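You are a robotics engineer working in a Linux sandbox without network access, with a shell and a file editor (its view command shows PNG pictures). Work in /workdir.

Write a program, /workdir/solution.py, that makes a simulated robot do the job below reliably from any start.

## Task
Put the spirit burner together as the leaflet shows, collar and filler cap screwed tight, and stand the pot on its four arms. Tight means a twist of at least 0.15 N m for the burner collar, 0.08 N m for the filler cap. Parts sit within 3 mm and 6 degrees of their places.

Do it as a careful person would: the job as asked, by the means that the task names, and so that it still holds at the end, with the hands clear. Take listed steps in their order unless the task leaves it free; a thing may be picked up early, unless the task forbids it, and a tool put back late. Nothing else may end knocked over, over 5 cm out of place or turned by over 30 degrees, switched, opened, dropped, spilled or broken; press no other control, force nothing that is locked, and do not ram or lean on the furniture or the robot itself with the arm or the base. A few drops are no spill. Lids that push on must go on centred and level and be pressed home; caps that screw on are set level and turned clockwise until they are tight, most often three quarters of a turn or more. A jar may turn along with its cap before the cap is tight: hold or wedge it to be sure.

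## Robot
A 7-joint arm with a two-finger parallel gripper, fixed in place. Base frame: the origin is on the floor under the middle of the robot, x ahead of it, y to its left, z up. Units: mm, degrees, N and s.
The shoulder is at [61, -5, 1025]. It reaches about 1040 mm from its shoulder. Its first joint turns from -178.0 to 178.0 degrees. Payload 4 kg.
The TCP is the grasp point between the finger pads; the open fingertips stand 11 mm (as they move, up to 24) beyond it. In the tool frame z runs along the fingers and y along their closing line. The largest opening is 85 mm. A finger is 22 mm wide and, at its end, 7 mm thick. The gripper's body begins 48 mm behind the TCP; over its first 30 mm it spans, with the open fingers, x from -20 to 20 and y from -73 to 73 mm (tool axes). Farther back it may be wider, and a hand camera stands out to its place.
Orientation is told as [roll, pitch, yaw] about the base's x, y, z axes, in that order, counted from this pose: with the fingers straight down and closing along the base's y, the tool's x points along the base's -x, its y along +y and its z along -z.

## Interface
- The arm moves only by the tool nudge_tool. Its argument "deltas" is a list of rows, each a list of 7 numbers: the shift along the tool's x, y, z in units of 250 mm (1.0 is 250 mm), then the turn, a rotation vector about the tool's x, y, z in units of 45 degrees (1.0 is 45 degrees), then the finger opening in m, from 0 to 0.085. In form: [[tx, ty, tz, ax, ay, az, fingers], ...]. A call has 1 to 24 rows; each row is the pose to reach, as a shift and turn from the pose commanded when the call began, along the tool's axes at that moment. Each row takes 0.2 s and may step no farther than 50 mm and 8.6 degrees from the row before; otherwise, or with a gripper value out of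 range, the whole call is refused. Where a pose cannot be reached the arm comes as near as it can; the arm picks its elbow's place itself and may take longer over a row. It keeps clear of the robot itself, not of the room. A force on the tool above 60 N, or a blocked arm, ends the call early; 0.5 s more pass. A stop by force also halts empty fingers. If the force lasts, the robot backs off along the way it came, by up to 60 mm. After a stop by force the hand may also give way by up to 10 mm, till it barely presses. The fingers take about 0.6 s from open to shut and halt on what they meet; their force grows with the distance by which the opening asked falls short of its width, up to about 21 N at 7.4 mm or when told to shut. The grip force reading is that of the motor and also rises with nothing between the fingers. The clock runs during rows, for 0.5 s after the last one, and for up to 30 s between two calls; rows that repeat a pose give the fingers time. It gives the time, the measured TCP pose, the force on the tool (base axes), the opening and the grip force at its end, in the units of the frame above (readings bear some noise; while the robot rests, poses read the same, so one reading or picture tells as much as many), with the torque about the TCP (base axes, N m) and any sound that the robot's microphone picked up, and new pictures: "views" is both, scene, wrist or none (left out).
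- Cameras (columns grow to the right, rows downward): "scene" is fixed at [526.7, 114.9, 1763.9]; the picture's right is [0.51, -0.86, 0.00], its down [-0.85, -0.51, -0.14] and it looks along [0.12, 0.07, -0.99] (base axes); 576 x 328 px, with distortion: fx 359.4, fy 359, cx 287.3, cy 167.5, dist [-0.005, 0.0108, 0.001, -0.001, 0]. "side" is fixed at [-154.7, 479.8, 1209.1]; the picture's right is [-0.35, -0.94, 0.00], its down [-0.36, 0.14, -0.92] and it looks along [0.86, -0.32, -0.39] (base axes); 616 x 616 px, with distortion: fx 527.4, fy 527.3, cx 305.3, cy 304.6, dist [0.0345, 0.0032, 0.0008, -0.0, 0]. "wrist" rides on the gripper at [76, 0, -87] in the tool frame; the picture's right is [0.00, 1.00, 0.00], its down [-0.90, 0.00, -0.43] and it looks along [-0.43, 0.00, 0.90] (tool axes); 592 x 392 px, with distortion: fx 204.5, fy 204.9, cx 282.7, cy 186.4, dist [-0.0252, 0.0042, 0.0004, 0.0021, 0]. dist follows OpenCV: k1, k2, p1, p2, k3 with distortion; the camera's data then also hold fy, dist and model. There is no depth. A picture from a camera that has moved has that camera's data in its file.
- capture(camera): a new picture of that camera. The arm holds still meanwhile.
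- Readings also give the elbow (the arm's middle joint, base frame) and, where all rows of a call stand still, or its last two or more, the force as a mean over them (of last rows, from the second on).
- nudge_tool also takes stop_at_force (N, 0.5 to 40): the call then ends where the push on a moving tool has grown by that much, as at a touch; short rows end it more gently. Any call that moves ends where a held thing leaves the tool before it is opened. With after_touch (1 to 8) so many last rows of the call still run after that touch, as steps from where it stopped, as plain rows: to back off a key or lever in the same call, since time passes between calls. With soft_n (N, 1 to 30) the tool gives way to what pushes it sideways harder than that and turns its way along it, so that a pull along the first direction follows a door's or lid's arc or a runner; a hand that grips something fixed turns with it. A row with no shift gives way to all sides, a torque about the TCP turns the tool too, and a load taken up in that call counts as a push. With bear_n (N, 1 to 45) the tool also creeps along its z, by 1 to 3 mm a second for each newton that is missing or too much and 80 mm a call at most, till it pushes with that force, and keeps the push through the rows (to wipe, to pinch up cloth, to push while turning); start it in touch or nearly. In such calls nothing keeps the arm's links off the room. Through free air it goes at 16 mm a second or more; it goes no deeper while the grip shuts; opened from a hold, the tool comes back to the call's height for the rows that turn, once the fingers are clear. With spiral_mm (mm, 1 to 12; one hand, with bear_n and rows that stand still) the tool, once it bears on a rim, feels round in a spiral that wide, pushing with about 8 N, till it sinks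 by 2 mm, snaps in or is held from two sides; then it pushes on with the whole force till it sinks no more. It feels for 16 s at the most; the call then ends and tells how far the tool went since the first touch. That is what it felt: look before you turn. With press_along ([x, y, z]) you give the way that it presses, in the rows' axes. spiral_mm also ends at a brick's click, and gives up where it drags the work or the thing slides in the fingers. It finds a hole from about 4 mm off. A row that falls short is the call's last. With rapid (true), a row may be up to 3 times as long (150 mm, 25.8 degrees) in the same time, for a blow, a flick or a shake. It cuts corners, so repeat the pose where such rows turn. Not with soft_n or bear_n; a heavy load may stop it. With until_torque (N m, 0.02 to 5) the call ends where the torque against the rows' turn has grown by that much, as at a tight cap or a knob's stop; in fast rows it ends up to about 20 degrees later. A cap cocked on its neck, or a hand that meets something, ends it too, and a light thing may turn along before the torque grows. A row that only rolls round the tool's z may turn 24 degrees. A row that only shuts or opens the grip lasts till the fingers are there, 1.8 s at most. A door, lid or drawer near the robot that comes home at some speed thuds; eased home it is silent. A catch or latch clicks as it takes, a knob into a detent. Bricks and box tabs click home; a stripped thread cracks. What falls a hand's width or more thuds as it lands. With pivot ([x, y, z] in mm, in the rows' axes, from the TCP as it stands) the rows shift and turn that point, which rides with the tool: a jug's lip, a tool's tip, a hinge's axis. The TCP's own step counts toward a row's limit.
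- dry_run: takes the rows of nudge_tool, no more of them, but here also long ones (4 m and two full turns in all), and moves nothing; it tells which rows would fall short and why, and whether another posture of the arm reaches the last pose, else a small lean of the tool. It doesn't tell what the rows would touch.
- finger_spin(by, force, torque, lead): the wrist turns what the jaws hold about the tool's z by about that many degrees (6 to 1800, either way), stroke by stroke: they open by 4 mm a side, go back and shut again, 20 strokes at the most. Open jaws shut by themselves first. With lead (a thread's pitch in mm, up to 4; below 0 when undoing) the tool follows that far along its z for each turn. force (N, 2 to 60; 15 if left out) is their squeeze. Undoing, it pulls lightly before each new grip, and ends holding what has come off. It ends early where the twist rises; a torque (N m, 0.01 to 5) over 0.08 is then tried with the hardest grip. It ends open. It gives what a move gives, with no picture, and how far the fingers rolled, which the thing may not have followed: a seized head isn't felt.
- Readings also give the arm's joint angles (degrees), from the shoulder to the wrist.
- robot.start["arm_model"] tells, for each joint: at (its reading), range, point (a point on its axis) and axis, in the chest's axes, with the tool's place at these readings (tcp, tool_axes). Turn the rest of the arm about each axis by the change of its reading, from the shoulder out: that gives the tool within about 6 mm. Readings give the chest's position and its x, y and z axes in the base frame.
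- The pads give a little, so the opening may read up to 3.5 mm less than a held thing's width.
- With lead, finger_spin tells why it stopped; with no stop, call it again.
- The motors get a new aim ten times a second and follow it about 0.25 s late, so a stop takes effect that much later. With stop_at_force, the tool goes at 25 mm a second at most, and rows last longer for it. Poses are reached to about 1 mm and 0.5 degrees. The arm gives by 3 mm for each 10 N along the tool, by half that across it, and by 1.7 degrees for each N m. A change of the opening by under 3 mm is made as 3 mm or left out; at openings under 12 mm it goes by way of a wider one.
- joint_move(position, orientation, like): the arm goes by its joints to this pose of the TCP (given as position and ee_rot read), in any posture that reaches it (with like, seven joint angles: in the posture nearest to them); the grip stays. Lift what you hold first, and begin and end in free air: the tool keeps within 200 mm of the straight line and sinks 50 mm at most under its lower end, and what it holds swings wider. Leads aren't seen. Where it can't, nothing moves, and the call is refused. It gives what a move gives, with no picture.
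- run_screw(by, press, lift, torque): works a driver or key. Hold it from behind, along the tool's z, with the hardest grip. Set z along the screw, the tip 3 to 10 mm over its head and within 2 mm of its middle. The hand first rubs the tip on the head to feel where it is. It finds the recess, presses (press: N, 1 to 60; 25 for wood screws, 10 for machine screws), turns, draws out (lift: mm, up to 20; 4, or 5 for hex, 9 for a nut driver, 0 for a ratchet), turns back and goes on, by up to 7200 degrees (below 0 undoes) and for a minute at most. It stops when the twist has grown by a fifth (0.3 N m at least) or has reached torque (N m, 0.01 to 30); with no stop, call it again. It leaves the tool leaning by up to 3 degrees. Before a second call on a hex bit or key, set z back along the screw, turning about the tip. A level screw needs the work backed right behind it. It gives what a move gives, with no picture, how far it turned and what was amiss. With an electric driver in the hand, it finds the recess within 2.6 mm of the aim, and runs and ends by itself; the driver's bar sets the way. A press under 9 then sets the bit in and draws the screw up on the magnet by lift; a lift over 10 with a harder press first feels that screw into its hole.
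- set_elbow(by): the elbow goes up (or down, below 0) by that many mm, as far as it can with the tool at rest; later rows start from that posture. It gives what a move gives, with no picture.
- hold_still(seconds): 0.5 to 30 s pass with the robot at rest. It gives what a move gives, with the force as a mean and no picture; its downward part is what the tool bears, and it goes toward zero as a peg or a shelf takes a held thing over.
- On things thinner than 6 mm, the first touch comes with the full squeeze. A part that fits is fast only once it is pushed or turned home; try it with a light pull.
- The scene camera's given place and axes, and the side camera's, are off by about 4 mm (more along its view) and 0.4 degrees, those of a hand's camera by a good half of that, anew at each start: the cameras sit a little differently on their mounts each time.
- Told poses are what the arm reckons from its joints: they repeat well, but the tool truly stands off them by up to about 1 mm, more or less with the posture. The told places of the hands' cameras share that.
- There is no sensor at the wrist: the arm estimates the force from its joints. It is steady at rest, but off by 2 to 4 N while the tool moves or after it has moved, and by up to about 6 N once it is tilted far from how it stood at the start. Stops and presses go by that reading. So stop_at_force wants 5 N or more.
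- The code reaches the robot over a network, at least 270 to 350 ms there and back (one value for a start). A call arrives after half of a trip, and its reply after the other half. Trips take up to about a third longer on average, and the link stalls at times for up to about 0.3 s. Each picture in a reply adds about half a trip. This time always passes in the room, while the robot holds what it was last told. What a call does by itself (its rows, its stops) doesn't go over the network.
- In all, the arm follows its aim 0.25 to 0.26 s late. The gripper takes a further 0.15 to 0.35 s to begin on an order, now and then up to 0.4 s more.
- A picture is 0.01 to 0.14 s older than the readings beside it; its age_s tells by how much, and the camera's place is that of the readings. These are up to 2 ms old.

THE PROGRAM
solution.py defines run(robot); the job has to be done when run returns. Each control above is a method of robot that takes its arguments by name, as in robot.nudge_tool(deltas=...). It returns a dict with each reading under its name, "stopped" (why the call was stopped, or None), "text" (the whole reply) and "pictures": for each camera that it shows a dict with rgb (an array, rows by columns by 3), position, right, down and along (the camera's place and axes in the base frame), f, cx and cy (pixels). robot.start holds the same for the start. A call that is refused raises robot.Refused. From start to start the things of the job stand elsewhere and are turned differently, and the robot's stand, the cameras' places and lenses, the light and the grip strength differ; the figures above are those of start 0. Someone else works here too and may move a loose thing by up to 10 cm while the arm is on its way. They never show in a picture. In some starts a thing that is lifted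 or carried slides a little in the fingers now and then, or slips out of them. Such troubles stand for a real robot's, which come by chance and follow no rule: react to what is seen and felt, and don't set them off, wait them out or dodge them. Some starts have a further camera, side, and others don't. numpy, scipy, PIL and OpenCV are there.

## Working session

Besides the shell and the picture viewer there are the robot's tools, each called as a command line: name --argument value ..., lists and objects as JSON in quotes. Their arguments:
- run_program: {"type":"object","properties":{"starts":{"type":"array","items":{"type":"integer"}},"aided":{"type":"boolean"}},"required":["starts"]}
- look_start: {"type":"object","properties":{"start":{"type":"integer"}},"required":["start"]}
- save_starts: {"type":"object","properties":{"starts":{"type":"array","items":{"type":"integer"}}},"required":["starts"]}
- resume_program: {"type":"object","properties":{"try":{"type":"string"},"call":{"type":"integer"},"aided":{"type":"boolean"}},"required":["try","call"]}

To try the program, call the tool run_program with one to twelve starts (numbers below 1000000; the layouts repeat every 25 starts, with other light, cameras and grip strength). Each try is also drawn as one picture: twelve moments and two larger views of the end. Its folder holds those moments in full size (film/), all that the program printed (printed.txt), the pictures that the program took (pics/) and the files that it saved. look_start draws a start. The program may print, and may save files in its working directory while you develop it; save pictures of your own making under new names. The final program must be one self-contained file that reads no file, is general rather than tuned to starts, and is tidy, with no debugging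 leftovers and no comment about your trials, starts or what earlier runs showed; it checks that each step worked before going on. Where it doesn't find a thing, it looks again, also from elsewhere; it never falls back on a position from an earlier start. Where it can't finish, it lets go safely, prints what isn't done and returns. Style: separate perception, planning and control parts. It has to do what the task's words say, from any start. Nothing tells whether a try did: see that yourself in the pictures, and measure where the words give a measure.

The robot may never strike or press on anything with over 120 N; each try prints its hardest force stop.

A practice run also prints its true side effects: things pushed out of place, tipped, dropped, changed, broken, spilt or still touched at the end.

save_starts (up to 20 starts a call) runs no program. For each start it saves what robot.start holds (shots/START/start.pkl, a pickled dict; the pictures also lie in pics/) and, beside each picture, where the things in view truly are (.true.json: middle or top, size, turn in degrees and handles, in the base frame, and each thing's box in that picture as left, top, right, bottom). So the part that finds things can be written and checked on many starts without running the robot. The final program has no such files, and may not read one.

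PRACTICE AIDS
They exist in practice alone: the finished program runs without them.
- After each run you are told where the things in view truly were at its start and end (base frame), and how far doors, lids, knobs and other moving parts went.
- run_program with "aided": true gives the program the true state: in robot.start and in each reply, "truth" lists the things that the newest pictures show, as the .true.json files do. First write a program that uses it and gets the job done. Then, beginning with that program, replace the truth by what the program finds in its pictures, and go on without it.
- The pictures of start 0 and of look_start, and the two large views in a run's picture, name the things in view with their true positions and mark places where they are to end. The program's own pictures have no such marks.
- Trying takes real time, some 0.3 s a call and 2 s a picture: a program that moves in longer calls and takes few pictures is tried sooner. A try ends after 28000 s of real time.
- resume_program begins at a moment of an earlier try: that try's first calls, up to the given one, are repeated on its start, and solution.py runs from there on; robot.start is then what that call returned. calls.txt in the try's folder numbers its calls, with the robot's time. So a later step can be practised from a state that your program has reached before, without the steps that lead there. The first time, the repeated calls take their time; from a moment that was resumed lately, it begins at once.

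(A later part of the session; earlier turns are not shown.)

```bash
cd /workdir; cat > tmp/tab.py <<'E'
import json,glob,pickle,os,numpy as np,sys
def things(s):
    out={}
    for f in glob.glob(f'/workdir/shots/{s}/pics/*.true.json'):
        for t in json.load(open(f))['things']:
            out[(t['name'],tuple(t['centre']))]=t
    return list(out.values())
if __name__=='__main__':
  for s in sorted(int(x) for x in os.listdir('/workdir/shots')):
    T=things(s)
    d=pickle.load(open(f'/workdir/shots/{s}/start.pkl','rb'))
    wb=[t for t in T if t['name']=='wick tube'][0]
    c=np.array(wb['centre'][:2])+np.array([162,-29])
    u=np.array([1,-1])/2**.5; v=np.array([1,1])/2**.5
    print('---',s,'board',c,list(d['pictures']),d['position'])
    line=''
    for t in sorted(T,key=lambda t:t['name']):
        if t['name'] in('spirit tank','fibre seal','flame crown','wind guard','copper snuffer','burner collar','filler cap','one cup pot'):
            p=np.array(t['centre'][:2])-c
            flag='' if t['tilt']==0 and t['foot_top_z'][0]==737 else f" **z{t['centre'][2]:.0f} tilt{t['tilt']}**"
            line+=f"{t['name'].split()[-1]}({p@u:.0f},{p@v:.0f}"+(f",y{t['yaw']:.0f}" if t['name'] in('spirit tank','one cup pot') else '')+f"){flag} "
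    print('   ',line)
E
python3 tmp/tab.py
```

```text
--- 0 board [664. 254.] ['scene', 'wrist', 'side'] [476.5, -147.4, 1041.7]
    collar(-173,22) snuffer(-92,-85) seal(-267,21) cap(-113,144) crown(-47,-94) pot(190,76,y-37) tank(0,25,y-45) guard(-219,109) 
--- 1 board [487. 289.] ['scene', 'wrist', 'side'] [123.4, 355.4, 1092.0]
    collar(-211,-66) snuffer(-150,143) seal(-276,130) **z734 tilt49** cap(-159,-26) crown(-21,147) pot(190,76,y-37) tank(6,4,y44) guard(-167,68) 
--- 2 board [558. 218.] ['scene', 'wrist', 'side'] [486.6, -242.1, 1022.0]
    collar(-202,-141) snuffer(-119,124) seal(-262,-94) cap(127,-3) crown(-133,25) pot(172,144,y-53) tank(-4,-18,y-48) guard(-233,91) 
--- 3 board [523. 325.] ['scene', 'wrist', 'side'] [416.1, 106.6, 1000.7]
    collar(-282,-134) **z740 tilt29** snuffer(-150,-35) seal(-5,-153) **z734 tilt59** cap(-86,-85) crown(-133,17) pot(203,76,y34) tank(9,45,y-50) guard(-258,69) 
--- 4 board [523. 254.] ['scene', 'wrist', 'side'] [460.8, 214.2, 1056.8]
    collar(-293,132) **z740 tilt90** snuffer(40,147) seal(-179,-142) cap(-83,141) crown(-130,110) pot(151,48,y30) tank(-11,11,y47) guard(-221,-22) 
--- 5 board [558. 218.] ['scene', 'wrist', 'side'] [226.3, 353.4, 1033.5]
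    collar(-282,-73) **z741 tilt30** snuffer(18,163) **z745 tilt0** seal(-4,-116) cap(-111,196) **z735 tilt180** crown(-122,39) pot(173,135,y148) tank(-1,26,y-45) guard(-226,102) 
--- 6 board [593. 183.] ['scene', 'wrist', 'side'] [457.8, 44.2, 1033.2]
    collar(21,-97) snuffer(-74,151) seal(-205,-127) cap(-153,166) **z735 tilt88** crown(-130,71) pot(158,66,y-159) tank(-0,27,y-45) guard(-235,149) 
--- 7 board [558. 289.] ['scene', 'wrist', 'side'] [468.2, 276.1, 1047.2]
    collar(-283,-62) **z741 tilt29** snuffer(124,-13) seal(-231,-64) cap(-155,170) **z735 tilt0** crown(-158,84) pot(168,110,y-62) tank(-21,57,y40) guard(-219,47) 
--- 8 board [523. 325.] ['scene', 'wrist', 'side'] [418.9, 131.5, 1015.0]
    collar(-248,-62) snuffer(71,170) **z737 tilt84** seal(-53,-129) cap(-109,20) crown(28,-91) pot(190,76,y-37) tank(0,25,y-45) guard(-192,45) 
--- 9 board [523. 325.] ['scene', 'wrist', 'side'] [162.7, 430.1, 1003.3]
    collar(-163,21) snuffer(-134,-25) seal(-12,-128) cap(-143,163) **z735 tilt0** crown(-95,168) **z731 tilt0** pot(157,99,y51) tank(0,25,y-45) guard(-240,128) 
--- 10 board [593. 183.] ['scene', 'wrist', 'side'] [450.3, 94.0, 1082.0]
    collar(26,-101) snuffer(-87,168) **z745 tilt0** seal(-274,-33) **z734 tilt55** cap(83,168) **z735 tilt0** crown(-38,-88) pot(193,71,y-128) tank(-0,27,y-45) guard(-187,72) 
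--- 11 board [523. 325.] ['scene', 'wrist', 'side'] [336.1, 279.5, 988.6]
    collar(-283,-65) **z740 tilt28** snuffer(-119,81) seal(-105,-146) cap(14,167) **z735 tilt0** crown(-130,-31) pot(153,86,y-122) tank(0,25,y-45) guard(-209,106) 
--- 12 board [558. 360.] ['scene', 'wrist', 'side'] [197.3, 415.6, 1035.9]
    collar(-238,-128) snuffer(-75,-79) seal(-274,36) **z735 tilt62** cap(-157,103) crown(-127,148) pot(190,76,y-37) tank(5,54,y57) guard(-201,-11) 
--- 13 board [593. 254.] ['scene', 'wrist', 'side'] [471.5, -161.4, 1018.8]
    collar(-292,-120) **z740 tilt90** snuffer(74,187) **z735 tilt100** seal(-283,-31) **z727 tilt0** cap(-160,76) crown(-133,-47) pot(199,92,y-113) tank(1,26,y-45) guard(-227,107) 
--- 14 board [593. 325.] ['scene', 'wrist', 'side'] [209.1, 382.2, 1062.2]
    collar(-216,35) snuffer(-153,-42) seal(-49,-99) cap(-116,68) crown(-105,163) **z737 tilt31** pot(161,76,y23) tank(1,26,y-45) guard(-240,119) 
--- 15 board [558. 289.] ['scene', 'wrist', 'side'] [414.4, 134.4, 1052.8]
    collar(-199,-138) snuffer(-158,142) seal(-27,-140) cap(-81,-88) crown(-139,-24) pot(198,102,y-57) tank(-19,21,y133) guard(-202,35) 
--- 16 board [487. 289.] ['scene', 'wrist', 'side'] [424.4, 176.8, 1061.9]
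    collar(-190,-91) snuffer(123,3) seal(-179,-19) cap(106,167) **z735 tilt0** crown(-138,-23) pot(190,76,y-37) tank(-14,-6,y44) guard(-190,59) 
--- 17 board [593. 254.] ['scene', 'wrist', 'side'] [366.1, 277.2, 1037.9]
    collar(-216,-119) snuffer(-134,180) **z735 tilt100** seal(6,-153) **z735 tilt57** cap(35,-92) crown(-42,146) pot(170,84,y-3) tank(1,26,y-45) guard(-226,52) 
--- 18 board [664. 325.] ['scene', 'wrist', 'side'] [408.6, 91.6, 1092.4]
    collar(-281,-91) **z741 tilt31** snuffer(25,146) seal(-282,-6) **z727 tilt0** cap(-34,-89) crown(-138,-25) pot(190,76,y-37) tank(0,25,y-45) guard(-206,25) 
--- 19 board [558. 218.] ['scene', 'wrist', 'side'] [465.6, -112.5, 1052.4]
    collar(-250,-141) snuffer(-114,16) seal(-246,156) **z734 tilt58** cap(-88,-63) crown(-120,151) pot(190,76,y-37) tank(6,93,y41) guard(-244,-56) 
--- 20 board [593. 325.] ['scene', 'wrist', 'side'] [449.6, 96.4, 1063.1]
    collar(65,-144) snuffer(-121,77) seal(-216,29) cap(-23,199) **z735 tilt180** crown(-116,-38) pot(175,98,y-173) tank(1,26,y-45) guard(-63,-118) 
--- 21 board [558. 289.] ['scene', 'wrist', 'side'] [237.5, 393.8, 1054.0]
    collar(-161,134) snuffer(-53,172) **z745 tilt0** seal(-218,38) cap(-149,-13) crown(18,-88) pot(170,98,y-124) tank(-1,26,y-45) guard(-245,140) 
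--- 22 board [558. 360.] ['scene', 'wrist', 'side'] [438.2, 139.2, 1084.0]
    collar(-289,-1) **z740 tilt90** snuffer(-134,200) **z735 tilt100** seal(-161,15) cap(-135,98) crown(23,-65) pot(187,103,y-139) tank(-6,73,y40) guard(-62,-115) 
--- 23 board [523. 325.] ['scene', 'wrist', 'side'] [450.3, 92.5, 1052.8]
    collar(-253,-8) snuffer(-9,136) seal(-285,-142) **z727 tilt0** cap(-73,189) **z735 tilt180** crown(-115,-1) pot(175,105,y-2) tank(0,25,y-45) guard(-228,140) 
--- 24 board [523. 254.] ['scene', 'wrist', 'side'] [505.5, -199.6, 1038.5]
    collar(-164,34) snuffer(-141,-45) seal(-19,-100) cap(-66,-86) crown(-144,166) **z738 tilt89** pot(173,89,y126) tank(0,25,y-45) guard(-260,95) 
--- 25 board [664. 254.] ['scene', 'wrist', 'side'] [364.3, 280.8, 1047.5]
    collar(-173,22) snuffer(-92,-85) seal(-267,21) cap(-113,144) crown(-47,-94) pot(190,76,y-37) tank(0,25,y-45) guard(-219,109) 
--- 26 board [487. 289.] ['scene', 'wrist', 'side'] [510.9, -115.1, 1070.2]
    collar(-211,-66) snuffer(-150,143) seal(-276,130) **z734 tilt49** cap(-159,-26) crown(-21,147) pot(190,76,y-37) tank(6,4,y44) guard(-167,68) 
--- 28 board [523. 325.] ['scene', 'wrist', 'side'] [449.0, -98.2, 1053.5]
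    collar(-282,-134) **z740 tilt29** snuffer(-150,-35) seal(-5,-153) **z734 tilt59** cap(-86,-85) crown(-133,17) pot(203,76,y34) tank(9,45,y-50) guard(-258,69) 
--- 29 board [523. 254.] ['scene', 'wrist', 'side'] [384.6, 252.0, 1066.5]
    collar(-293,132) **z740 tilt90** snuffer(40,147) seal(-179,-142) cap(-83,141) crown(-130,110) pot(151,48,y30) tank(-11,11,y47) guard(-221,-22) 
--- 30 board [558. 218.] ['scene', 'wrist', 'side'] [457.1, -43.9, 1031.1]
    collar(-282,-73) **z741 tilt30** snuffer(18,163) **z745 tilt0** seal(-4,-116) cap(-111,196) **z735 tilt180** crown(-122,39) pot(173,135,y148) tank(-1,26,y-45) guard(-226,102) 
--- 31 board [593. 183.] ['scene', 'wrist', 'side'] [459.2, -28.2, 1022.9]
    collar(21,-97) snuffer(-74,151) seal(-205,-127) cap(-153,166) **z735 tilt88** crown(-130,71) pot(158,66,y-159) tank(-0,27,y-45) guard(-235,149) 
--- 50 board [664. 254.] ['scene', 'wrist', 'side'] [353.3, 293.8, 1012.3]
    collar(-173,22) snuffer(-92,-85) seal(-267,21) cap(-113,144) crown(-47,-94) pot(190,76,y-37) tank(0,25,y-45) guard(-219,109) 
```

```bash
cd /workdir; cat > solution.py <<'E'
import numpy as np, cv2, json
from scipy.spatial.transform import Rotation as Rot
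R0=np.diag([-1.,1.,-1.])
def rotm(e): return Rot.from_euler('xyz',e,degrees=True).as_matrix()@R0
def eul(R): return Rot.from_matrix(R@R0.T).as_euler('xyz',degrees=True)
class A:
    def __init__(s,robot):
        s.r=robot; s.last=robot.start; s.p=np.array(s.last['position']); s.R=rotm(s.last['ee_rot']); s.g=0.085
    def go(s,p,R,g=None,views='none',**k):
        if g is not None: s.g=g
        p=np.array(p,float)
        while True:
            d=s.R.T@(p-s.p); w=Rot.from_matrix(s.R.T@R).as_rotvec(degrees=True)
            n=int(max(1,np.ceil(np.linalg.norm(d)/45),np.ceil(np.linalg.norm(w)/8)))
            m=min(n,22)
            rows=[list(d*i/n/250)+list(w*i/n/45)+[s.g] for i in range(1,m+1)]
            rows+= [rows[-1]]*2
            s.last=s.r.nudge_tool(deltas=rows,views=views if m==n else 'none',**k)
            s.p=s.p+s.R@d*m/n; s.R=s.R@Rot.from_rotvec(w*m/n,degrees=True).as_matrix()
            if m==n or s.last['stopped']: break
        print('go',np.round(p,1),np.round(eul(R),1),'->',s.last['position'],s.last['ee_rot'],s.last['stopped'],s.last['joint angles'])
        return s.last
def run(robot):
    a=A(robot)
    print([x for x in dir(robot) if not x.startswith('_')])
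    c=np.array([487.,289.,0]); u=np.array([1,-1,0])/2**.5; v=np.array([1,1,0])/2**.5; z=np.array([0,0,1.])
    R=rotm([0,0,45])
    r=a.go(c+z*1050,R,views='both')
    print(r['text'])
    for uu,vv,zz,t in [(0,100,1000,15),(0,170,920,20),(-90,230,960,25),(80,230,960,25),(-90,190,880,25),(80,190,880,25)]:
        Rt=R@Rot.from_rotvec([0,-t,0],degrees=True).as_matrix()
        r=a.go(c+u*uu+v*vv+z*zz,Rt,views='wrist')
    print(r['text'])
E
```

```text
(no output)
```

```bash
cd /workdir; cat > tmp/all.py <<'E'
import sys; sys.path.insert(0,'tmp')
from tab import *
seen={}
for s in range(25):
    T=things(s)
    wb=[t for t in T if t['name']=='wick tube'][0]
    c=np.array(wb['centre'][:2])+np.array([162,-29])
    u=np.array([1,-1])/2**.5; v=np.array([1,1])/2**.5
    for t in T:
        p=np.array(t['centre'][:2])-c
        seen.setdefault(t['name'],[]).append((round(p@u),round(p@v),t['size'],t['foot_top_z'],t['yaw'],[k for k in t if k not in('name','centre','size','yaw','tilt','foot_top_z','box')]))
for k,v in seen.items():
    print(k,len(v),v[0], sorted({(a[0]//3*3,a[1]//3*3) for a in v})[:8])
E
python3 tmp/all.py
python3 -c "
import cv2
a=cv2.imread('shots/3/pics/000_side.png')[140:430,340:616]
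b=cv2.imread('shots/2/pics/000_side.png')[160:450,340:616]
import numpy as np
cv2.imwrite('tmp/a.png',cv2.resize(np.hstack([a,b]),None,fx=3,fy=3,interpolation=cv2.INTER_CUBIC))"
```

```text
spirit tank 25 (0, 25, [164.0, 164.0, 48.0], [737.0, 785.0], -45.0, []) [(-21, 21), (-21, 57), (-15, -6), (-12, 9), (-6, -18), (-6, 72), (-3, 24), (0, 24)]
wick tube 25 (-135, -94, [12.0, 12.0, 50.0], [742.0, 792.0], -45.0, []) [(-135, -96)]
fibre seal 25 (-267, 21, [21.0, 21.0, 4.0], [737.0, 741.0], 91.0, []) [(-285, -144), (-285, -33), (-282, -6), (-276, -33), (-276, 36), (-276, 129), (-267, 21), (-264, -96)]
flame crown 25 (-47, -94, [26.0, 28.0, 13.0], [737.0, 750.0], 96.0, []) [(-159, 84), (-144, 165), (-141, -24), (-138, -27), (-138, -24), (-135, -48), (-135, 15), (-135, 24)]
wind guard 25 (-219, 109, [58.0, 58.0, 38.0], [737.0, 775.0], -68.0, []) [(-261, 93), (-258, 69), (-246, -57), (-246, 138), (-240, 117), (-240, 126), (-237, 147), (-234, 90)]
copper snuffer 25 (-92, -85, [21.0, 21.0, 40.0], [737.0, 777.0], -140.0, []) [(-159, 141), (-153, -42), (-150, -36), (-150, 141), (-141, -45), (-135, -27), (-135, 180), (-135, 198)]
pot arm 100 (118, -69, [52.0, 4.0, 75.0], [740.0, 817.0], -135.0, []) [(117, -69), (156, -69), (192, -69), (231, -69)]
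one cup pot 25 (190, 76, [133.0, 62.0, 82.0], [737.0, 819.0], -37.0, []) [(150, 48), (153, 84), (156, 66), (156, 99), (159, 75), (168, 84), (168, 96), (168, 108)]
burner collar 25 (-173, 22, [30.0, 32.0, 18.0], [737.0, 755.0], 12.0, []) [(-294, -120), (-294, 132), (-291, -3), (-285, -66), (-285, -63), (-282, -135), (-282, -93), (-282, -75)]
filler cap 25 (-113, 144, [21.0, 21.0, 20.0], [737.0, 757.0], 123.0, []) [(-162, 75), (-159, -27), (-159, 102), (-156, 168), (-153, 165), (-150, -15), (-144, 162), (-135, 96)]
arm rack 16 (175, -89, [144.0, 44.0, 25.0], [737.0, 762.0], -45.0, []) [(174, -90)]
small tea glass 20 (-345, -89, [51.0, 51.0, 78.0], [725.0, 803.0], -45.0, []) [(-432, -90), (-348, -90), (-345, -90), (-345, 0)]
dry tag 2 (477, -88, [50.0, 4.0, 75.0], [730.0, 805.0], 45.0, []) [(477, -90)]
wick block 15 (-135, -94, [36.0, 36.0, 20.0], [737.0, 757.0], -45.0, []) [(-135, -96)]
grey work board 12 (0, 0, [540.0, 300.0, 12.0], [725.0, 737.0], -45.0, []) [(-3, 0), (0, 0)]
clean tag 1 (518, -89, [50.0, 4.0, 75.0], [730.0, 805.0], 45.0, []) [(516, -90)]
```

View /workdir/tmp/a.png

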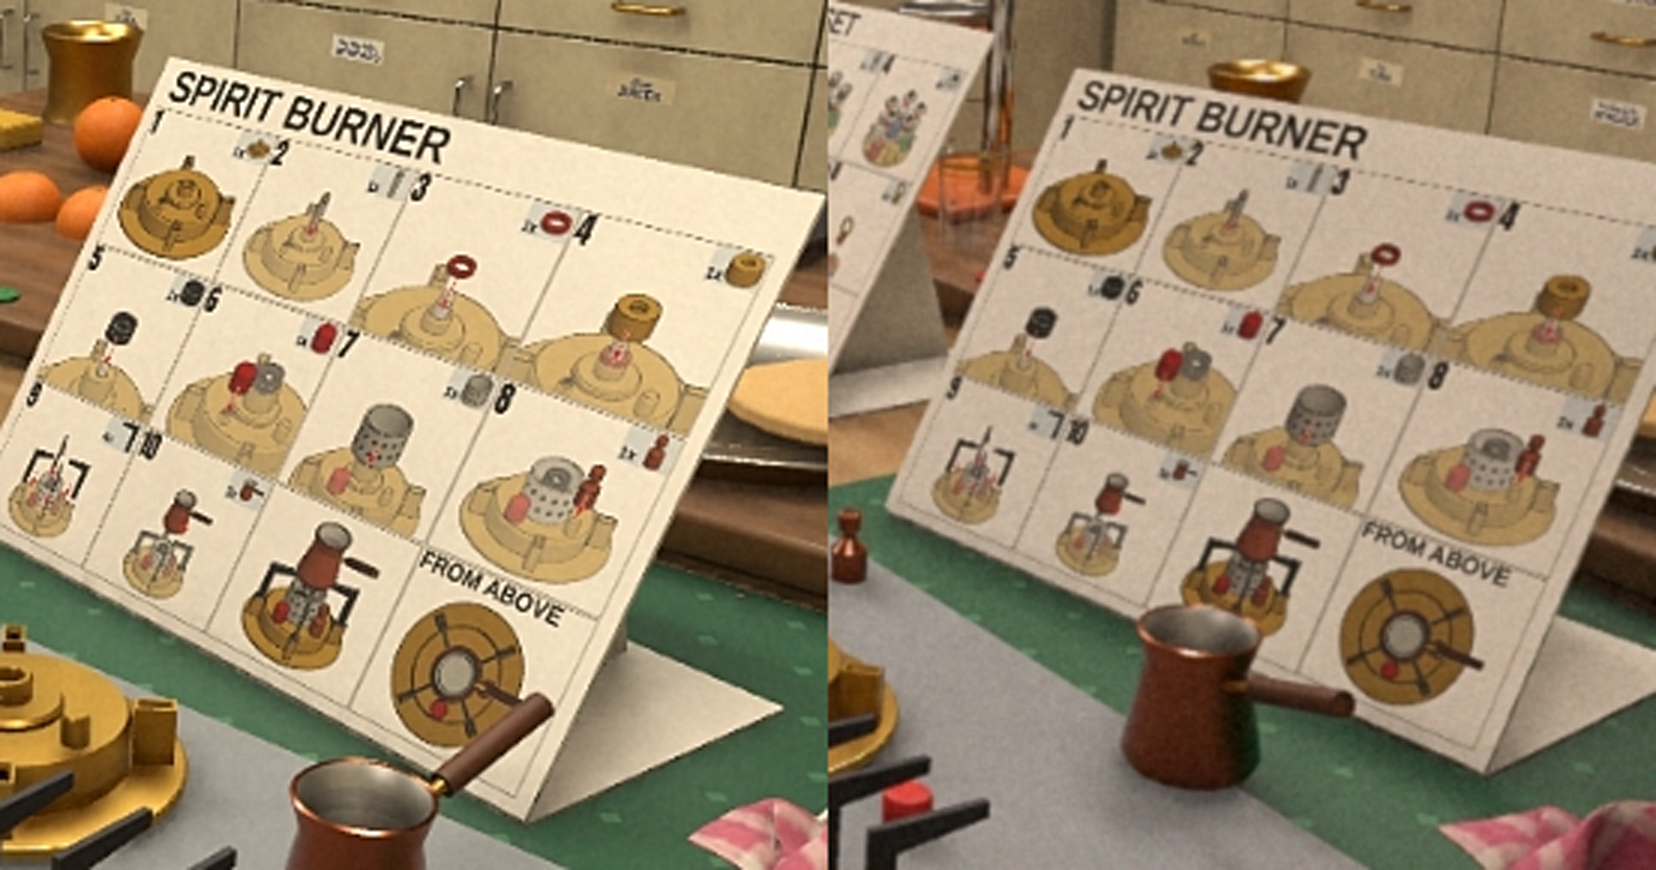

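```bash
cd /workdir; cat > tmp/cam.py <<'E'
import numpy as np, cv2, json
class Cam:
    def __init__(s,d):
        s.p=np.array(d['position'],float); s.R=np.array([d['right'],d['down'],d['along']],float)
        u,_,vt=np.linalg.svd(s.R); s.R=u@vt
        s.K=np.array([[d['f'],0,d['cx']],[0,d.get('fy',d['f']),d['cy']],[0,0,1]]); s.d=np.array(d.get('dist',[0]*5),float)
    def proj(s,P):
        P=np.asarray(P,float).reshape(-1,3); Q=(P-s.p)@s.R.T
        return cv2.projectPoints(Q,np.zeros(3),np.zeros(3),s.K,s.d)[0].reshape(-1,2)
    def ray(s,uv):
        n=cv2.undistortPointsIter(np.asarray(uv,float).reshape(-1,1,2),s.K,s.d,None,None,(3,30,1e-9)).reshape(-1,2)
        r=np.c_[n,np.ones(len(n))]@s.R
        return r/np.linalg.norm(r,axis=1,keepdims=True)
    def onz(s,uv,z):
        r=s.ray(uv); return s.p+r*((z-s.p[2])/r[:,2])[:,None]
def load(path):
    c=Cam(json.load(open(path+'.json'))); c.img=cv2.imread(path+'.png'); return c
def tri(cs,uvs):
    A=np.zeros((3,3));b=np.zeros(3)
    for c,uv in zip(cs,uvs):
        r=c.ray(uv)[0]; M=np.eye(3)-np.outer(r,r); A+=M;b+=M@c.p
    return np.linalg.solve(A,b)
E
python3 -c "
import sys; sys.path.insert(0,'tmp')
from cam import *
a=load('shots/3/pics/000_scene'); b=load('shots/3/pics/000_side')
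c=np.array([523,325,0]);u=np.array([1,-1,0])/2**.5; v=np.array([1,1,0])/2**.5
for p,q in [((43,94),(396.7,159)),((253,58),(515.7,413.3))]:
    P=tri([a,b],[p,q])-c; print(P@u,P@v,P[2])
P=a.onz((137,171),725)[0]-c; print(P@u,P@v)
"
```

```text
-187.96149797915513 402.035365374215 989.7072345224977
217.30610807436437 179.34091247148973 752.9599213073648
-206.58773347199062 265.4238964053521
```

run_program --starts '[1]' --aided true

```text
start 1: the program ran to its end; ended at 17 s after 7 calls; force stops 0; side effects: none; picture: runs/004_start1/film.png
truly, at the start (base frame, mm): spirit tank middle [494.0, 287.0, 761.0], turned 44.0 degrees; wick tube middle [325.0, 318.0, 767.0], turned -45.0 degrees; fibre seal middle [384.0, 576.0, 734.0], turned -120.0 degrees; flame crown middle [576.0, 408.0, 743.0], turned 118.0 degrees; wind guard middle [417.0, 455.0, 756.0], turned -125.0 degrees; copper snuffer middle [482.0, 496.0, 757.0], turned 115.0 degrees; pot arm middle [523.0, 158.0, 779.0], turned -135.0 degrees; pot arm middle [550.0, 131.0, 779.0], turned -135.0 degrees; pot arm middle [576.0, 104.0, 779.0], turned -135.0 degrees; pot arm middle [603.0, 77.0, 779.0], turned -135.0 degrees; one cup pot middle [675.0, 208.0, 778.0], turned -37.0 degrees; burner collar middle [291.0, 392.0, 746.0], turned 29.0 degrees; filler cap middle [356.0, 383.0, 747.0], turned 143.0 degrees; small tea glass middle [180.0, 470.0, 764.0], turned -45.0 degrees; small tea glass middle [120.0, 530.0, 764.0], turned -45.0 degrees; small tea glass middle [244.0, 534.0, 764.0], turned -45.0 degrees
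truly, at the end (base frame, mm): spirit tank middle [494.0, 287.0, 761.0], turned 44.0 degrees; wick tube middle [325.0, 318.0, 767.0], turned -45.0 degrees; fibre seal middle [384.0, 576.0, 734.0], turned -120.0 degrees; flame crown middle [576.0, 408.0, 743.0], turned 118.0 degrees; wind guard middle [417.0, 455.0, 756.0], turned -125.0 degrees; copper snuffer middle [482.0, 496.0, 757.0], turned 115.0 degrees; pot arm middle [523.0, 158.0, 779.0], turned -135.0 degrees; pot arm middle [550.0, 131.0, 779.0], turned -135.0 degrees; pot arm middle [576.0, 104.0, 779.0], turned -135.0 degrees; pot arm middle [603.0, 77.0, 779.0], turned -135.0 degrees; one cup pot middle [675.0, 208.0, 778.0], turned -37.0 degrees; burner collar middle [291.0, 392.0, 746.0], turned 29.0 degrees; filler cap middle [356.0, 383.0, 747.0], turned 143.0 degrees; burner leaflet middle [749.0, 503.0, 858.0], turned -36.0 degrees; grey work board middle [488.0, 290.0, 731.0], turned -45.0 degrees; arm rack middle [548.0, 103.0, 749.0], turned -45.0 degrees
['Refused', 'start']
go [ 487.  289. 1050.] [ 0.  0. 45.] -> [487.0, 288.9, 1050.0] [-0.1, 0.3, 45.2] None [13.3, 34.4, -40.5, 65.9, 21.6, 87.1, 175.5]
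time_s: 3.3
position: [487.0, 288.9, 1050.0]
ee_rot: [-0.1, 0.3, 45.2]
ft_force: [-0.5, -0.1, -1.8]
mean force: [0.14, 0.04, -0.66]
moment: [0.03, -0.2, -0.07]
gripper_width: 85.3
grip_force: 0.0
joint angles: [13.3, 34.4, -40.5, 65.9, 21.6, 87.1, 175.5]
elbow: [289.2, 47.0, 1374.0]
joints allow a turn about the tool's z of: [360.0, -20.0]
chest position: [0.1, -0.0, 1024.8]
chest axes: [[1.0, 0.0, 0.0], [0.0, 1.0, 0.0], [0.0, 0.0, 1.0]]
go [ 557.7  359.7 1000. ] [ -0. -15.  45.] -> [557.8, 359.9, 1000.0] [-0.1, -15.0, 45.1] None [14.0, 38.8, -39.8, 70.1, 26.1, 64.3, 172.7]
go [607.2 409.2 920. ] [ -0. -20.  45.] -> [607.0, 409.8, 919.9] [0.1, -20.1, 45.1] None [17.9, 48.4, -36.5, 68.4, 31.5, 51.8, 169.9]
go [586.  515.3 960. ] [  0. -25.  45.] -> [586.4, 515.5, 960.4] [0.0, -25.1, 44.9] None [29.9, 50.0, -34.6, 57.7, 33.6, 54.9, 162.8]
go [706.2 395.1 960. ] [  0. -25.  45.] -> [706.1, 395.6, 959.6] [0.0, -25.1, 44.9] None [11.1, 58.9, -54.8, 49.1, 46.5, 63.0, 175.1]
go [557.7 487.  880. ] [  0. -25.  45.] -> [558.0, 487.3, 879.8] [0.0, -25.1, 45.0] None [22.0, 53.4, -45.6, 75.2, 53.5, 45.2, 145.8]
go [677.9 366.8 880. ] [  0. -25.  45.] -> [677.7, 366.8, 880.0] [0.1, -25.1, 44.9] None [5.3, 58.4, -51.4, 68.1, 49.7, 48.1, 167.4]
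time_s: 16.7
position: [677.7, 366.8, 880.0]
ee_rot: [0.1, -25.1, 44.9]
ft_force: [0.5, -1.9, -0.4]
mean force: [0.64, -1.48, 0.26]
moment: [0.11, -0.05, 0.09]
gripper_width: 85.3
grip_force: 0.0
joint angles: [5.3, 58.4, -51.4, 68.1, 49.7, 48.1, 167.4]
elbow: [415.1, 24.9, 1250.1]
joints allow a turn about the tool's z of: [360.0, -10.0]
chest position: [0.1, -0.0, 1024.8]
chest axes: [[1.0, -0.0001, 0.0], [0.0001, 1.0, 0.0], [0.0, 0.0, 1.0]]
```

```bash
cd /workdir; ls -R runs/004_start1 | head -60; cat runs/004_start1/calls.txt | cut -c1-200; cat runs/004_start1/pics/002_wrist.json; python3 -c "
import cv2,glob,numpy as np
fs=sorted(glob.glob('runs/004_start1/pics/*wrist.png'))
print(fs)
ims=[cv2.imread(f) for f in fs[-6:]]
cv2.imwrite('tmp/a.png',cv2.resize(np.vstack([np.hstack(ims[i:i+2]) for i in (0,2,4)]),None,fx=1.5,fy=1.5,interpolation=cv2.INTER_CUBIC))"
```

```text
runs/004_start1:
calls.txt
film
film.png
pics
printed.txt
solution.py

runs/004_start1/film:
00_0s.png
01_0s.png
02_3s.png
03_3s.png
04_3s.png
05_10s.png
06_10s.png
07_17s.png
08_17s.png
09_17s.png
10_17s.png
11_17s.png

runs/004_start1/pics:
000_scene.json
000_scene.png
000_side.json
000_side.png
000_wrist.json
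000_wrist.png
001_scene.json
001_scene.png
001_wrist.json
001_wrist.png
002_wrist.json
002_wrist.png
003_wrist.json
003_wrist.png
004_wrist.json
004_wrist.png
006_wrist.json
006_wrist.png
007_wrist.json
007_wrist.png
008_wrist.json
008_wrist.png
1 3.3 s nudge_tool
2 5.5 s nudge_tool
3 7.5 s nudge_tool
4 9.7 s nudge_tool
5 12.0 s nudge_tool
6 14.5 s nudge_tool
7 16.7 s nudge_tool
{"position": [490.8, 291.0, 1064.8], "right": [-0.7078, 0.7064, -0.0019], "down": [0.5363, 0.5391, 0.6494], "along": [0.4598, 0.4587, -0.7604], "f": 204.5, "cx": 282.7, "cy": 186.4, "fy": 204.9, "dist": [-0.0252, 0.0042, 0.0004, 0.0021, 0], "model": "radial", "age_s": 0.074}['runs/004_start1/pics/000_wrist.png', 'runs/004_start1/pics/001_wrist.png', 'runs/004_start1/pics/002_wrist.png', 'runs/004_start1/pics/003_wrist.png', 'runs/004_start1/pics/004_wrist.png', 'runs/004_start1/pics/006_wrist.png', 'runs/004_start1/pics/007_wrist.png', 'runs/004_start1/pics/008_wrist.png']
```

View /workdir/tmp/a.png

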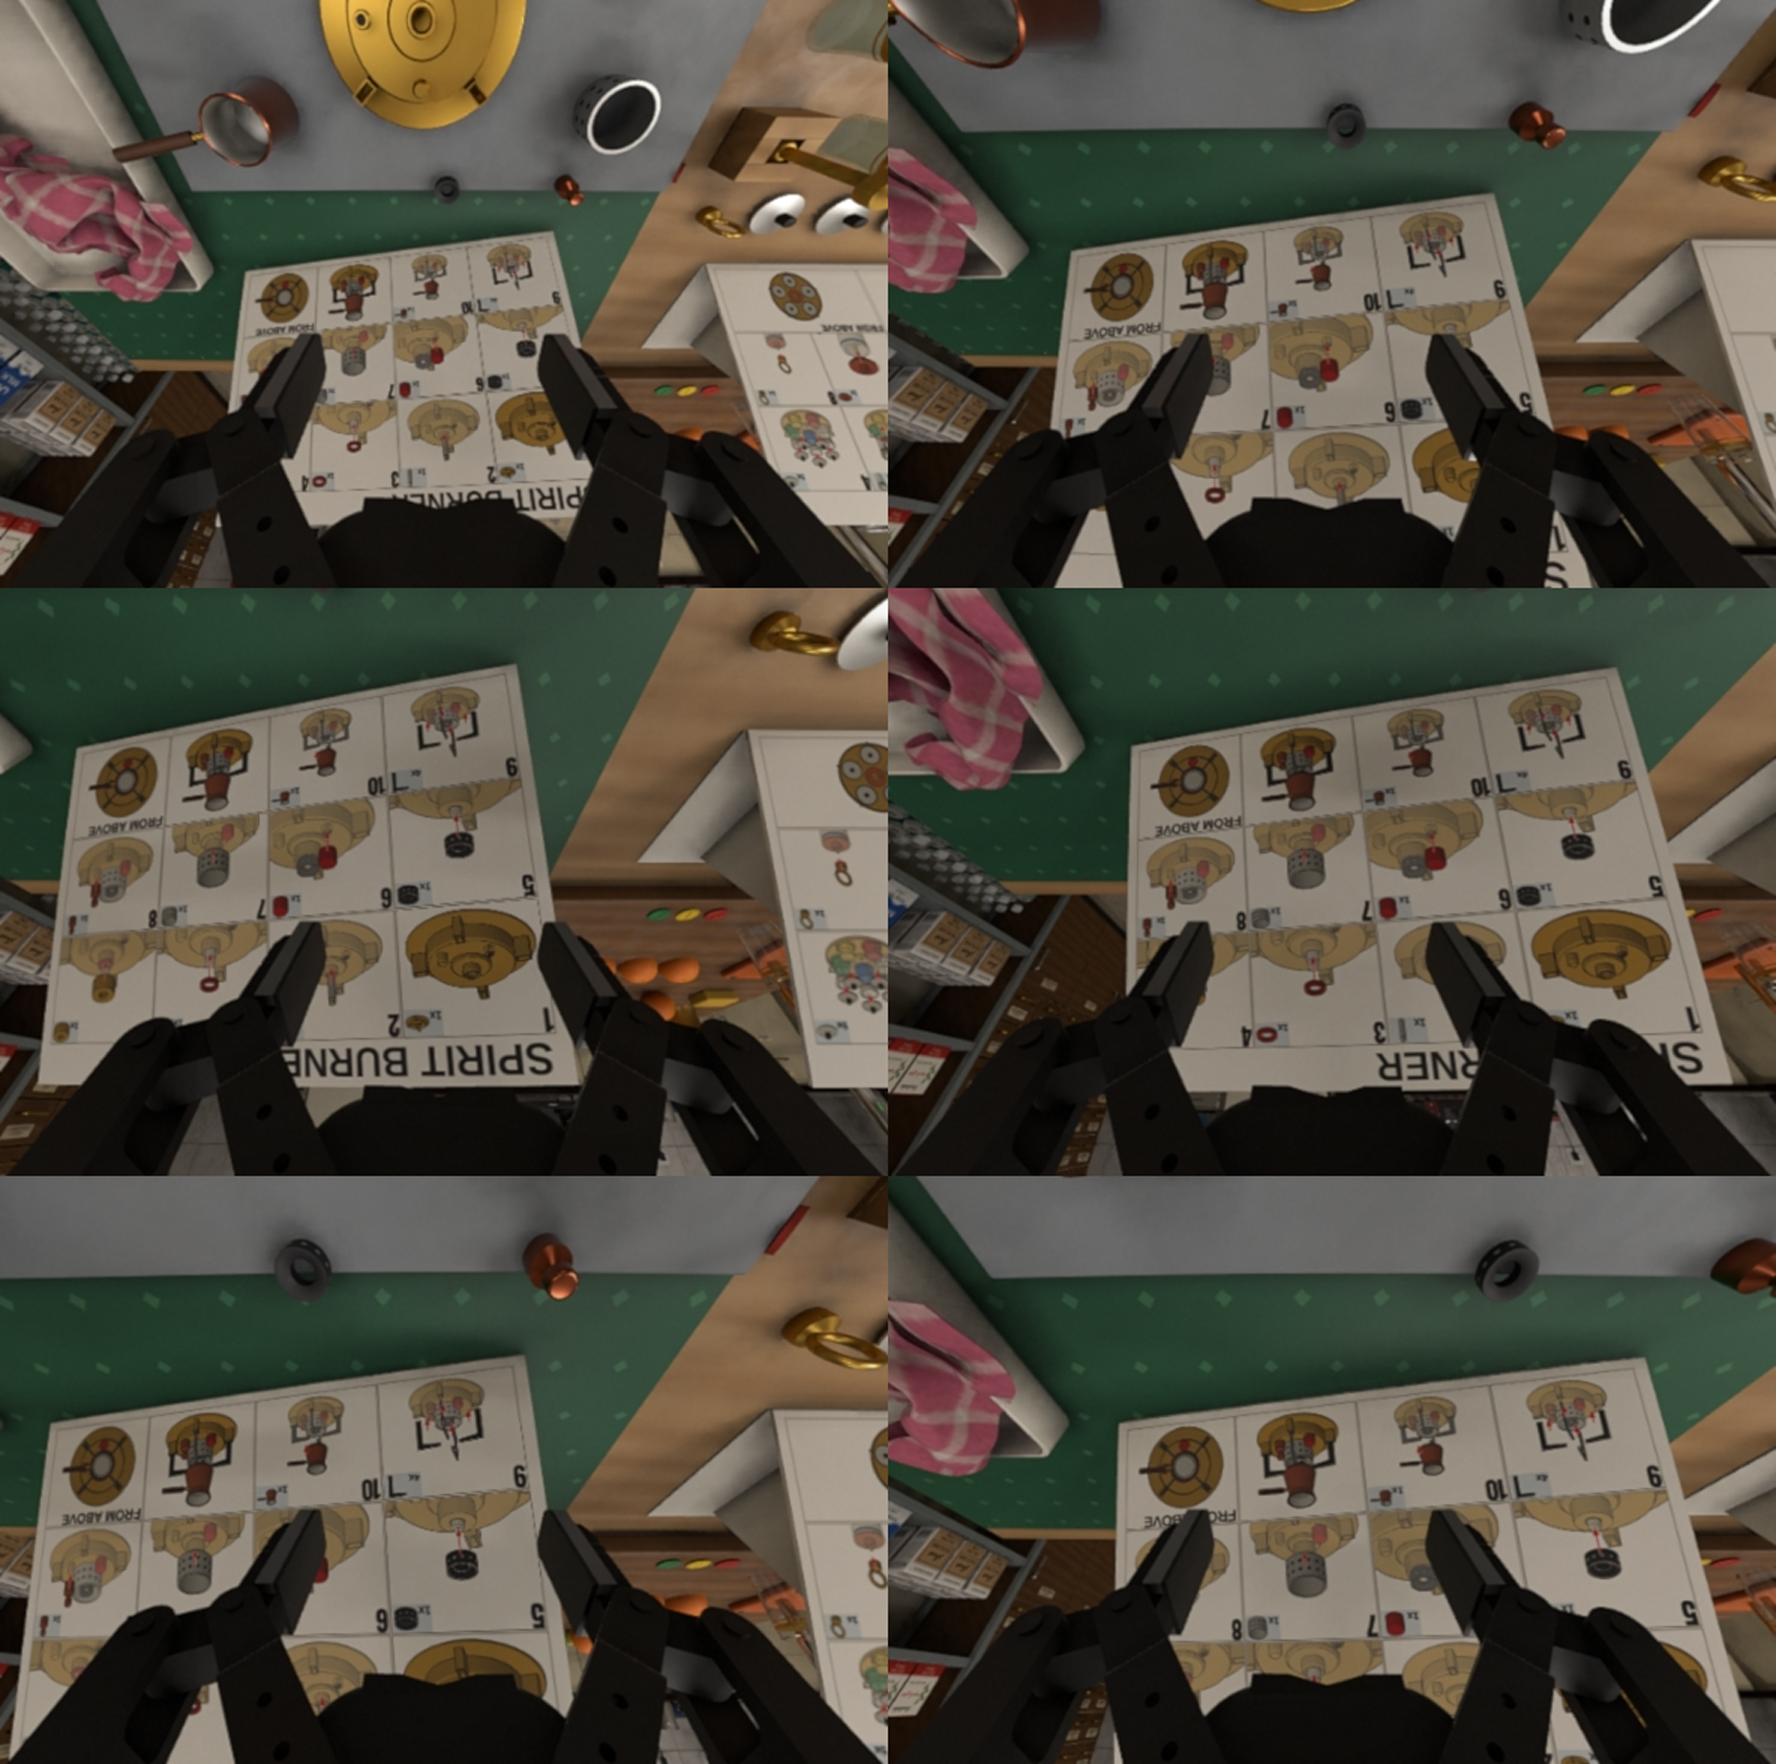

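View /workdir/runs/004_start1/film.png

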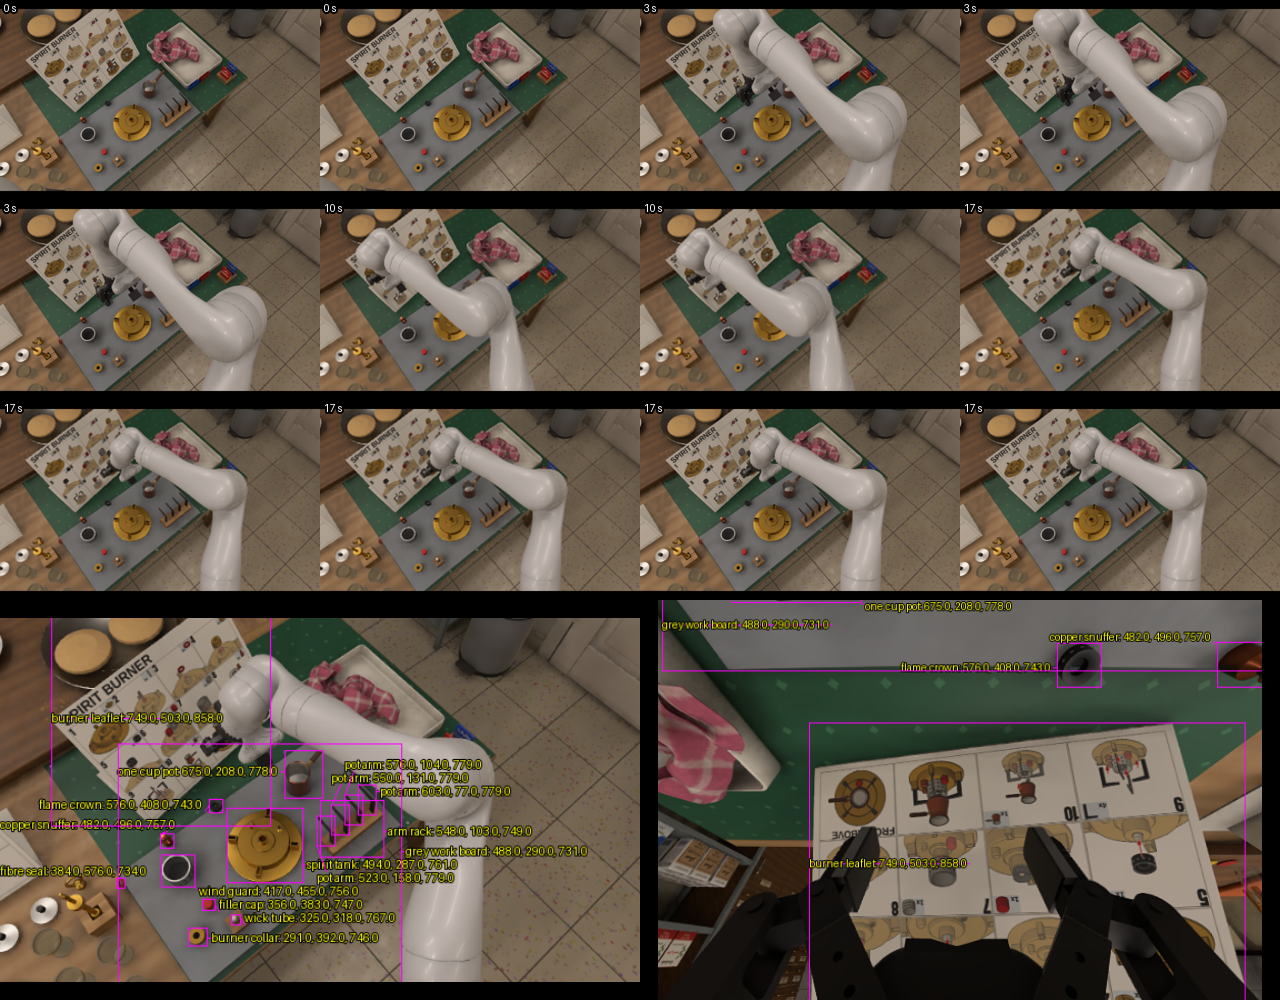

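```bash
cd /workdir; mkdir -p dev; cat > dev/x0.py <<'E'
import numpy as np, cv2, json, pickle
from scipy.spatial.transform import Rotation as Rot
R0=np.diag([-1.,1.,-1.])
Z=np.array([0,0,1.])
U=np.array([1,-1,0])/2**.5; V=np.array([1,1,0])/2**.5
def rotm(e): return Rot.from_euler('xyz',e,degrees=True).as_matrix()@R0
def eul(R): return Rot.from_matrix(R@R0.T).as_euler('xyz',degrees=True)
def Ry(t): return Rot.from_rotvec([0,t,0],degrees=True).as_matrix()
def Rz(t): return Rot.from_rotvec([0,0,t],degrees=True).as_matrix()
CAM=np.array([76,0,-87.]); LOOK=np.array([-0.4306,0,0.9025])
LOG=[]
class A:
    def __init__(s,robot):
        s.r=robot; s.last=robot.start; s.p=np.array(s.last['position']); s.R=rotm(s.last['ee_rot']); s.g=min(0.085,s.last['gripper_width']/1000)
        s.truth={}
        s.note(s.last)
    def note(s,r,tag=''):
        s.last=r
        for t in r.get('truth',[]) or []:
            if isinstance(t,dict): s.truth[t['name']]=t
        if r.get('pictures'): LOG.append((tag,r))
    def sync(s):
        s.p=np.array(s.last['position']); s.R=rotm(s.last['ee_rot'])
    def jm(s,p,R,like=None):
        if like is None:
            az=np.degrees(np.arctan2(p[1],p[0]-61)); like=[az,30,0,85,0,65,(180-az+eul(R)[2]+180)%360-180]
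        r=s.r.joint_move(position=[float(x) for x in p],orientation=[float(x) for x in eul(R)],like=[float(x) for x in like])
        s.note(r); s.p=np.array(p,float); s.R=R
        print('jm',r['position'],r['ee_rot'],r['joint angles'],r['time_s'])
    def go(s,p,R=None,g=None,views='none',tag='',step=45,hold=2,**k):
        if g is not None: s.g=g
        if R is None: R=s.R
        p=np.array(p,float)
        while True:
            d=s.R.T@(p-s.p); w=Rot.from_matrix(s.R.T@R).as_rotvec(degrees=True)
            n=int(max(1,np.ceil(np.linalg.norm(d)/step),np.ceil(np.linalg.norm(w)/8)))
            m=min(n,24-hold)
            rows=[[float(x) for x in list(d*i/n/250)+list(w*i/n/45)+[s.g]] for i in range(1,m+1)]
            rows+= [rows[-1]]*hold
            s.note(s.r.nudge_tool(deltas=rows,views=views if m==n else 'none',**k),tag)
            s.p=s.p+s.R@d*m/n; s.R=s.R@Rot.from_rotvec(w*m/n,degrees=True).as_matrix()
            if s.last['stopped']: s.sync()
            if m==n or s.last['stopped']: break
        r=s.last
        print('go',tag,np.round(p,1),np.round(eul(R),1),'->',r['position'],r['ee_rot'],r['stopped'],'F',r.get('mean force'),r['ft_force'],r['moment'],'w',r['gripper_width'],r['grip_force'],r['joint angles'],r['time_s'])
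        return s.last
    def look(s,target,yaw,pitch,dist,up=0,tag='',**k):
        "camera looks at target; pitch = camera's angle from straight down; up = target this many degrees above picture middle"
        R=rotm([0,0,yaw])@Ry(-(pitch+up-25.5))
        d=R@Ry(up)@LOOK
        return s.go(np.array(target)-d*dist-R@CAM,R,views='wrist',tag=tag,**k)
def dump(name='log.pkl'): pickle.dump(LOG,open(name,'wb'))
E
cat > dev/e1.py <<'E'
def run(robot):
    a=A(robot)
    print(robot.start['truth'] if len(str(robot.start['truth']))<300 else str(robot.start['truth'])[:600])
    c=np.array([487.,289.,0])
    a.jm(c+Z*1050,rotm([0,0,-135]))
    a.go(a.p,views='wrist')
    # tank from above and around
    T=np.array([494,287,775.])
    for yaw in (-135,-45):
        a.look(T,yaw,0,135,tag='tanktop')
    for yaw in (-45,-90,-135,-180,-225):
        a.look(T+Z*10,yaw,40,165,up=0,tag='tank')
    a.go(c+Z*950,rotm([0,0,-225]))
    a.go(c+Z*950,rotm([0,0,-135]))
    # leaflet
    L=np.array([749,503,858.]); ya=np.radians(-36); lu=np.array([np.cos(ya),np.sin(ya),0]); lv=np.array([-np.sin(ya),np.cos(ya),0])
    R=rotm([0,0,-126])@Ry(75)
    a.go(c+Z*950,R)
    for du,z,back in [(130,800,250),(40,800,250),(-50,800,250),(-130,800,250),(-130,870,190),(-40,870,190),(50,870,190),(130,870,190)]:
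        a.go(L*[1,1,0]+lu*du-lv*(back-45)+Z*(z+10),rotm([0,0,-126])@Ry(60),views='wrist',tag='leaf')
    dump()
E
cat dev/x0.py dev/e1.py > solution.py
python3 - <<'E'
import sys; sys.path.insert(0,'/workdir/tmp')
from cam import *
import os; os.chdir('/workdir')
a=load('runs/004_start1/pics/004_wrist'); b=load('runs/004_start1/pics/006_wrist')
L=np.array([749,503,0.]); ya=np.radians(-36); lu=np.array([np.cos(ya),np.sin(ya),0]); lv=np.array([-np.sin(ya),np.cos(ya),0])
for p,q in [((77,748),(1131,746)),((516,664),(1616,668))]:
    P=tri([a,b],[(p[0]/1.5,(p[1]-588)/1.5),((q[0]-888)/1.5,(q[1]-588)/1.5)])-L; print(P@lu,P@lv,P[2])
for p,q in [((545,1055),(1690,1055)),((470,950),(1600,950)),((209,983),(1314,986))]:
    P=tri([a,b],[(p[0]/1.5,(p[1]-588)/1.5),((q[0]-888)/1.5,(q[1]-588)/1.5)])-L; print(P@lu,P@lv,P[2])
E
```

```text
211.45532512513046 -94.84088505916937 729.1252513979604
-212.11362210042626 -96.754154786901 732.4593049206181
-195.16142783501246 49.04269161188069 976.6001096564789
-153.83932967978916 12.160085740514317 917.0326683404089
49.598180799271326 18.984418728661282 927.8206005928658
```

```bash
cd /workdir; python3 - <<'E'
s=open('dev/e1.py').read()
i=s.index("    R=rotm([0,0,-126])@Ry(75)")
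s=s[:i]+'''    a.go(c+Z*950,rotm([0,0,-126])@Ry(50))
    def pl(du,z,off): return L*[1,1,0]+lu*du+lv*(-96+(z-725)*0.577-off)+Z*z
    a.go(pl(-130,900,90))
    for du,z,t in [(-130,900,80),(-45,900,80),(45,900,80),(130,900,80),(130,830,70),(0,830,70),(-130,830,70),(-130,775,50),(-45,775,50),(45,775,50),(130,775,50)]:
        a.go(pl(du,z,50),rotm([0,0,-126])@Ry(t),views='wrist',tag='leaf',stop_at_force=None) if 0 else a.go(pl(du,z,50),rotm([0,0,-126])@Ry(t),views='wrist',tag='leaf')
    a.go(a.p+Z*100-lv*30)
    dump()
'''
open('dev/e1.py','w').write(s)
E
cat dev/x0.py dev/e1.py > solution.py
```

```text
(no output)
```

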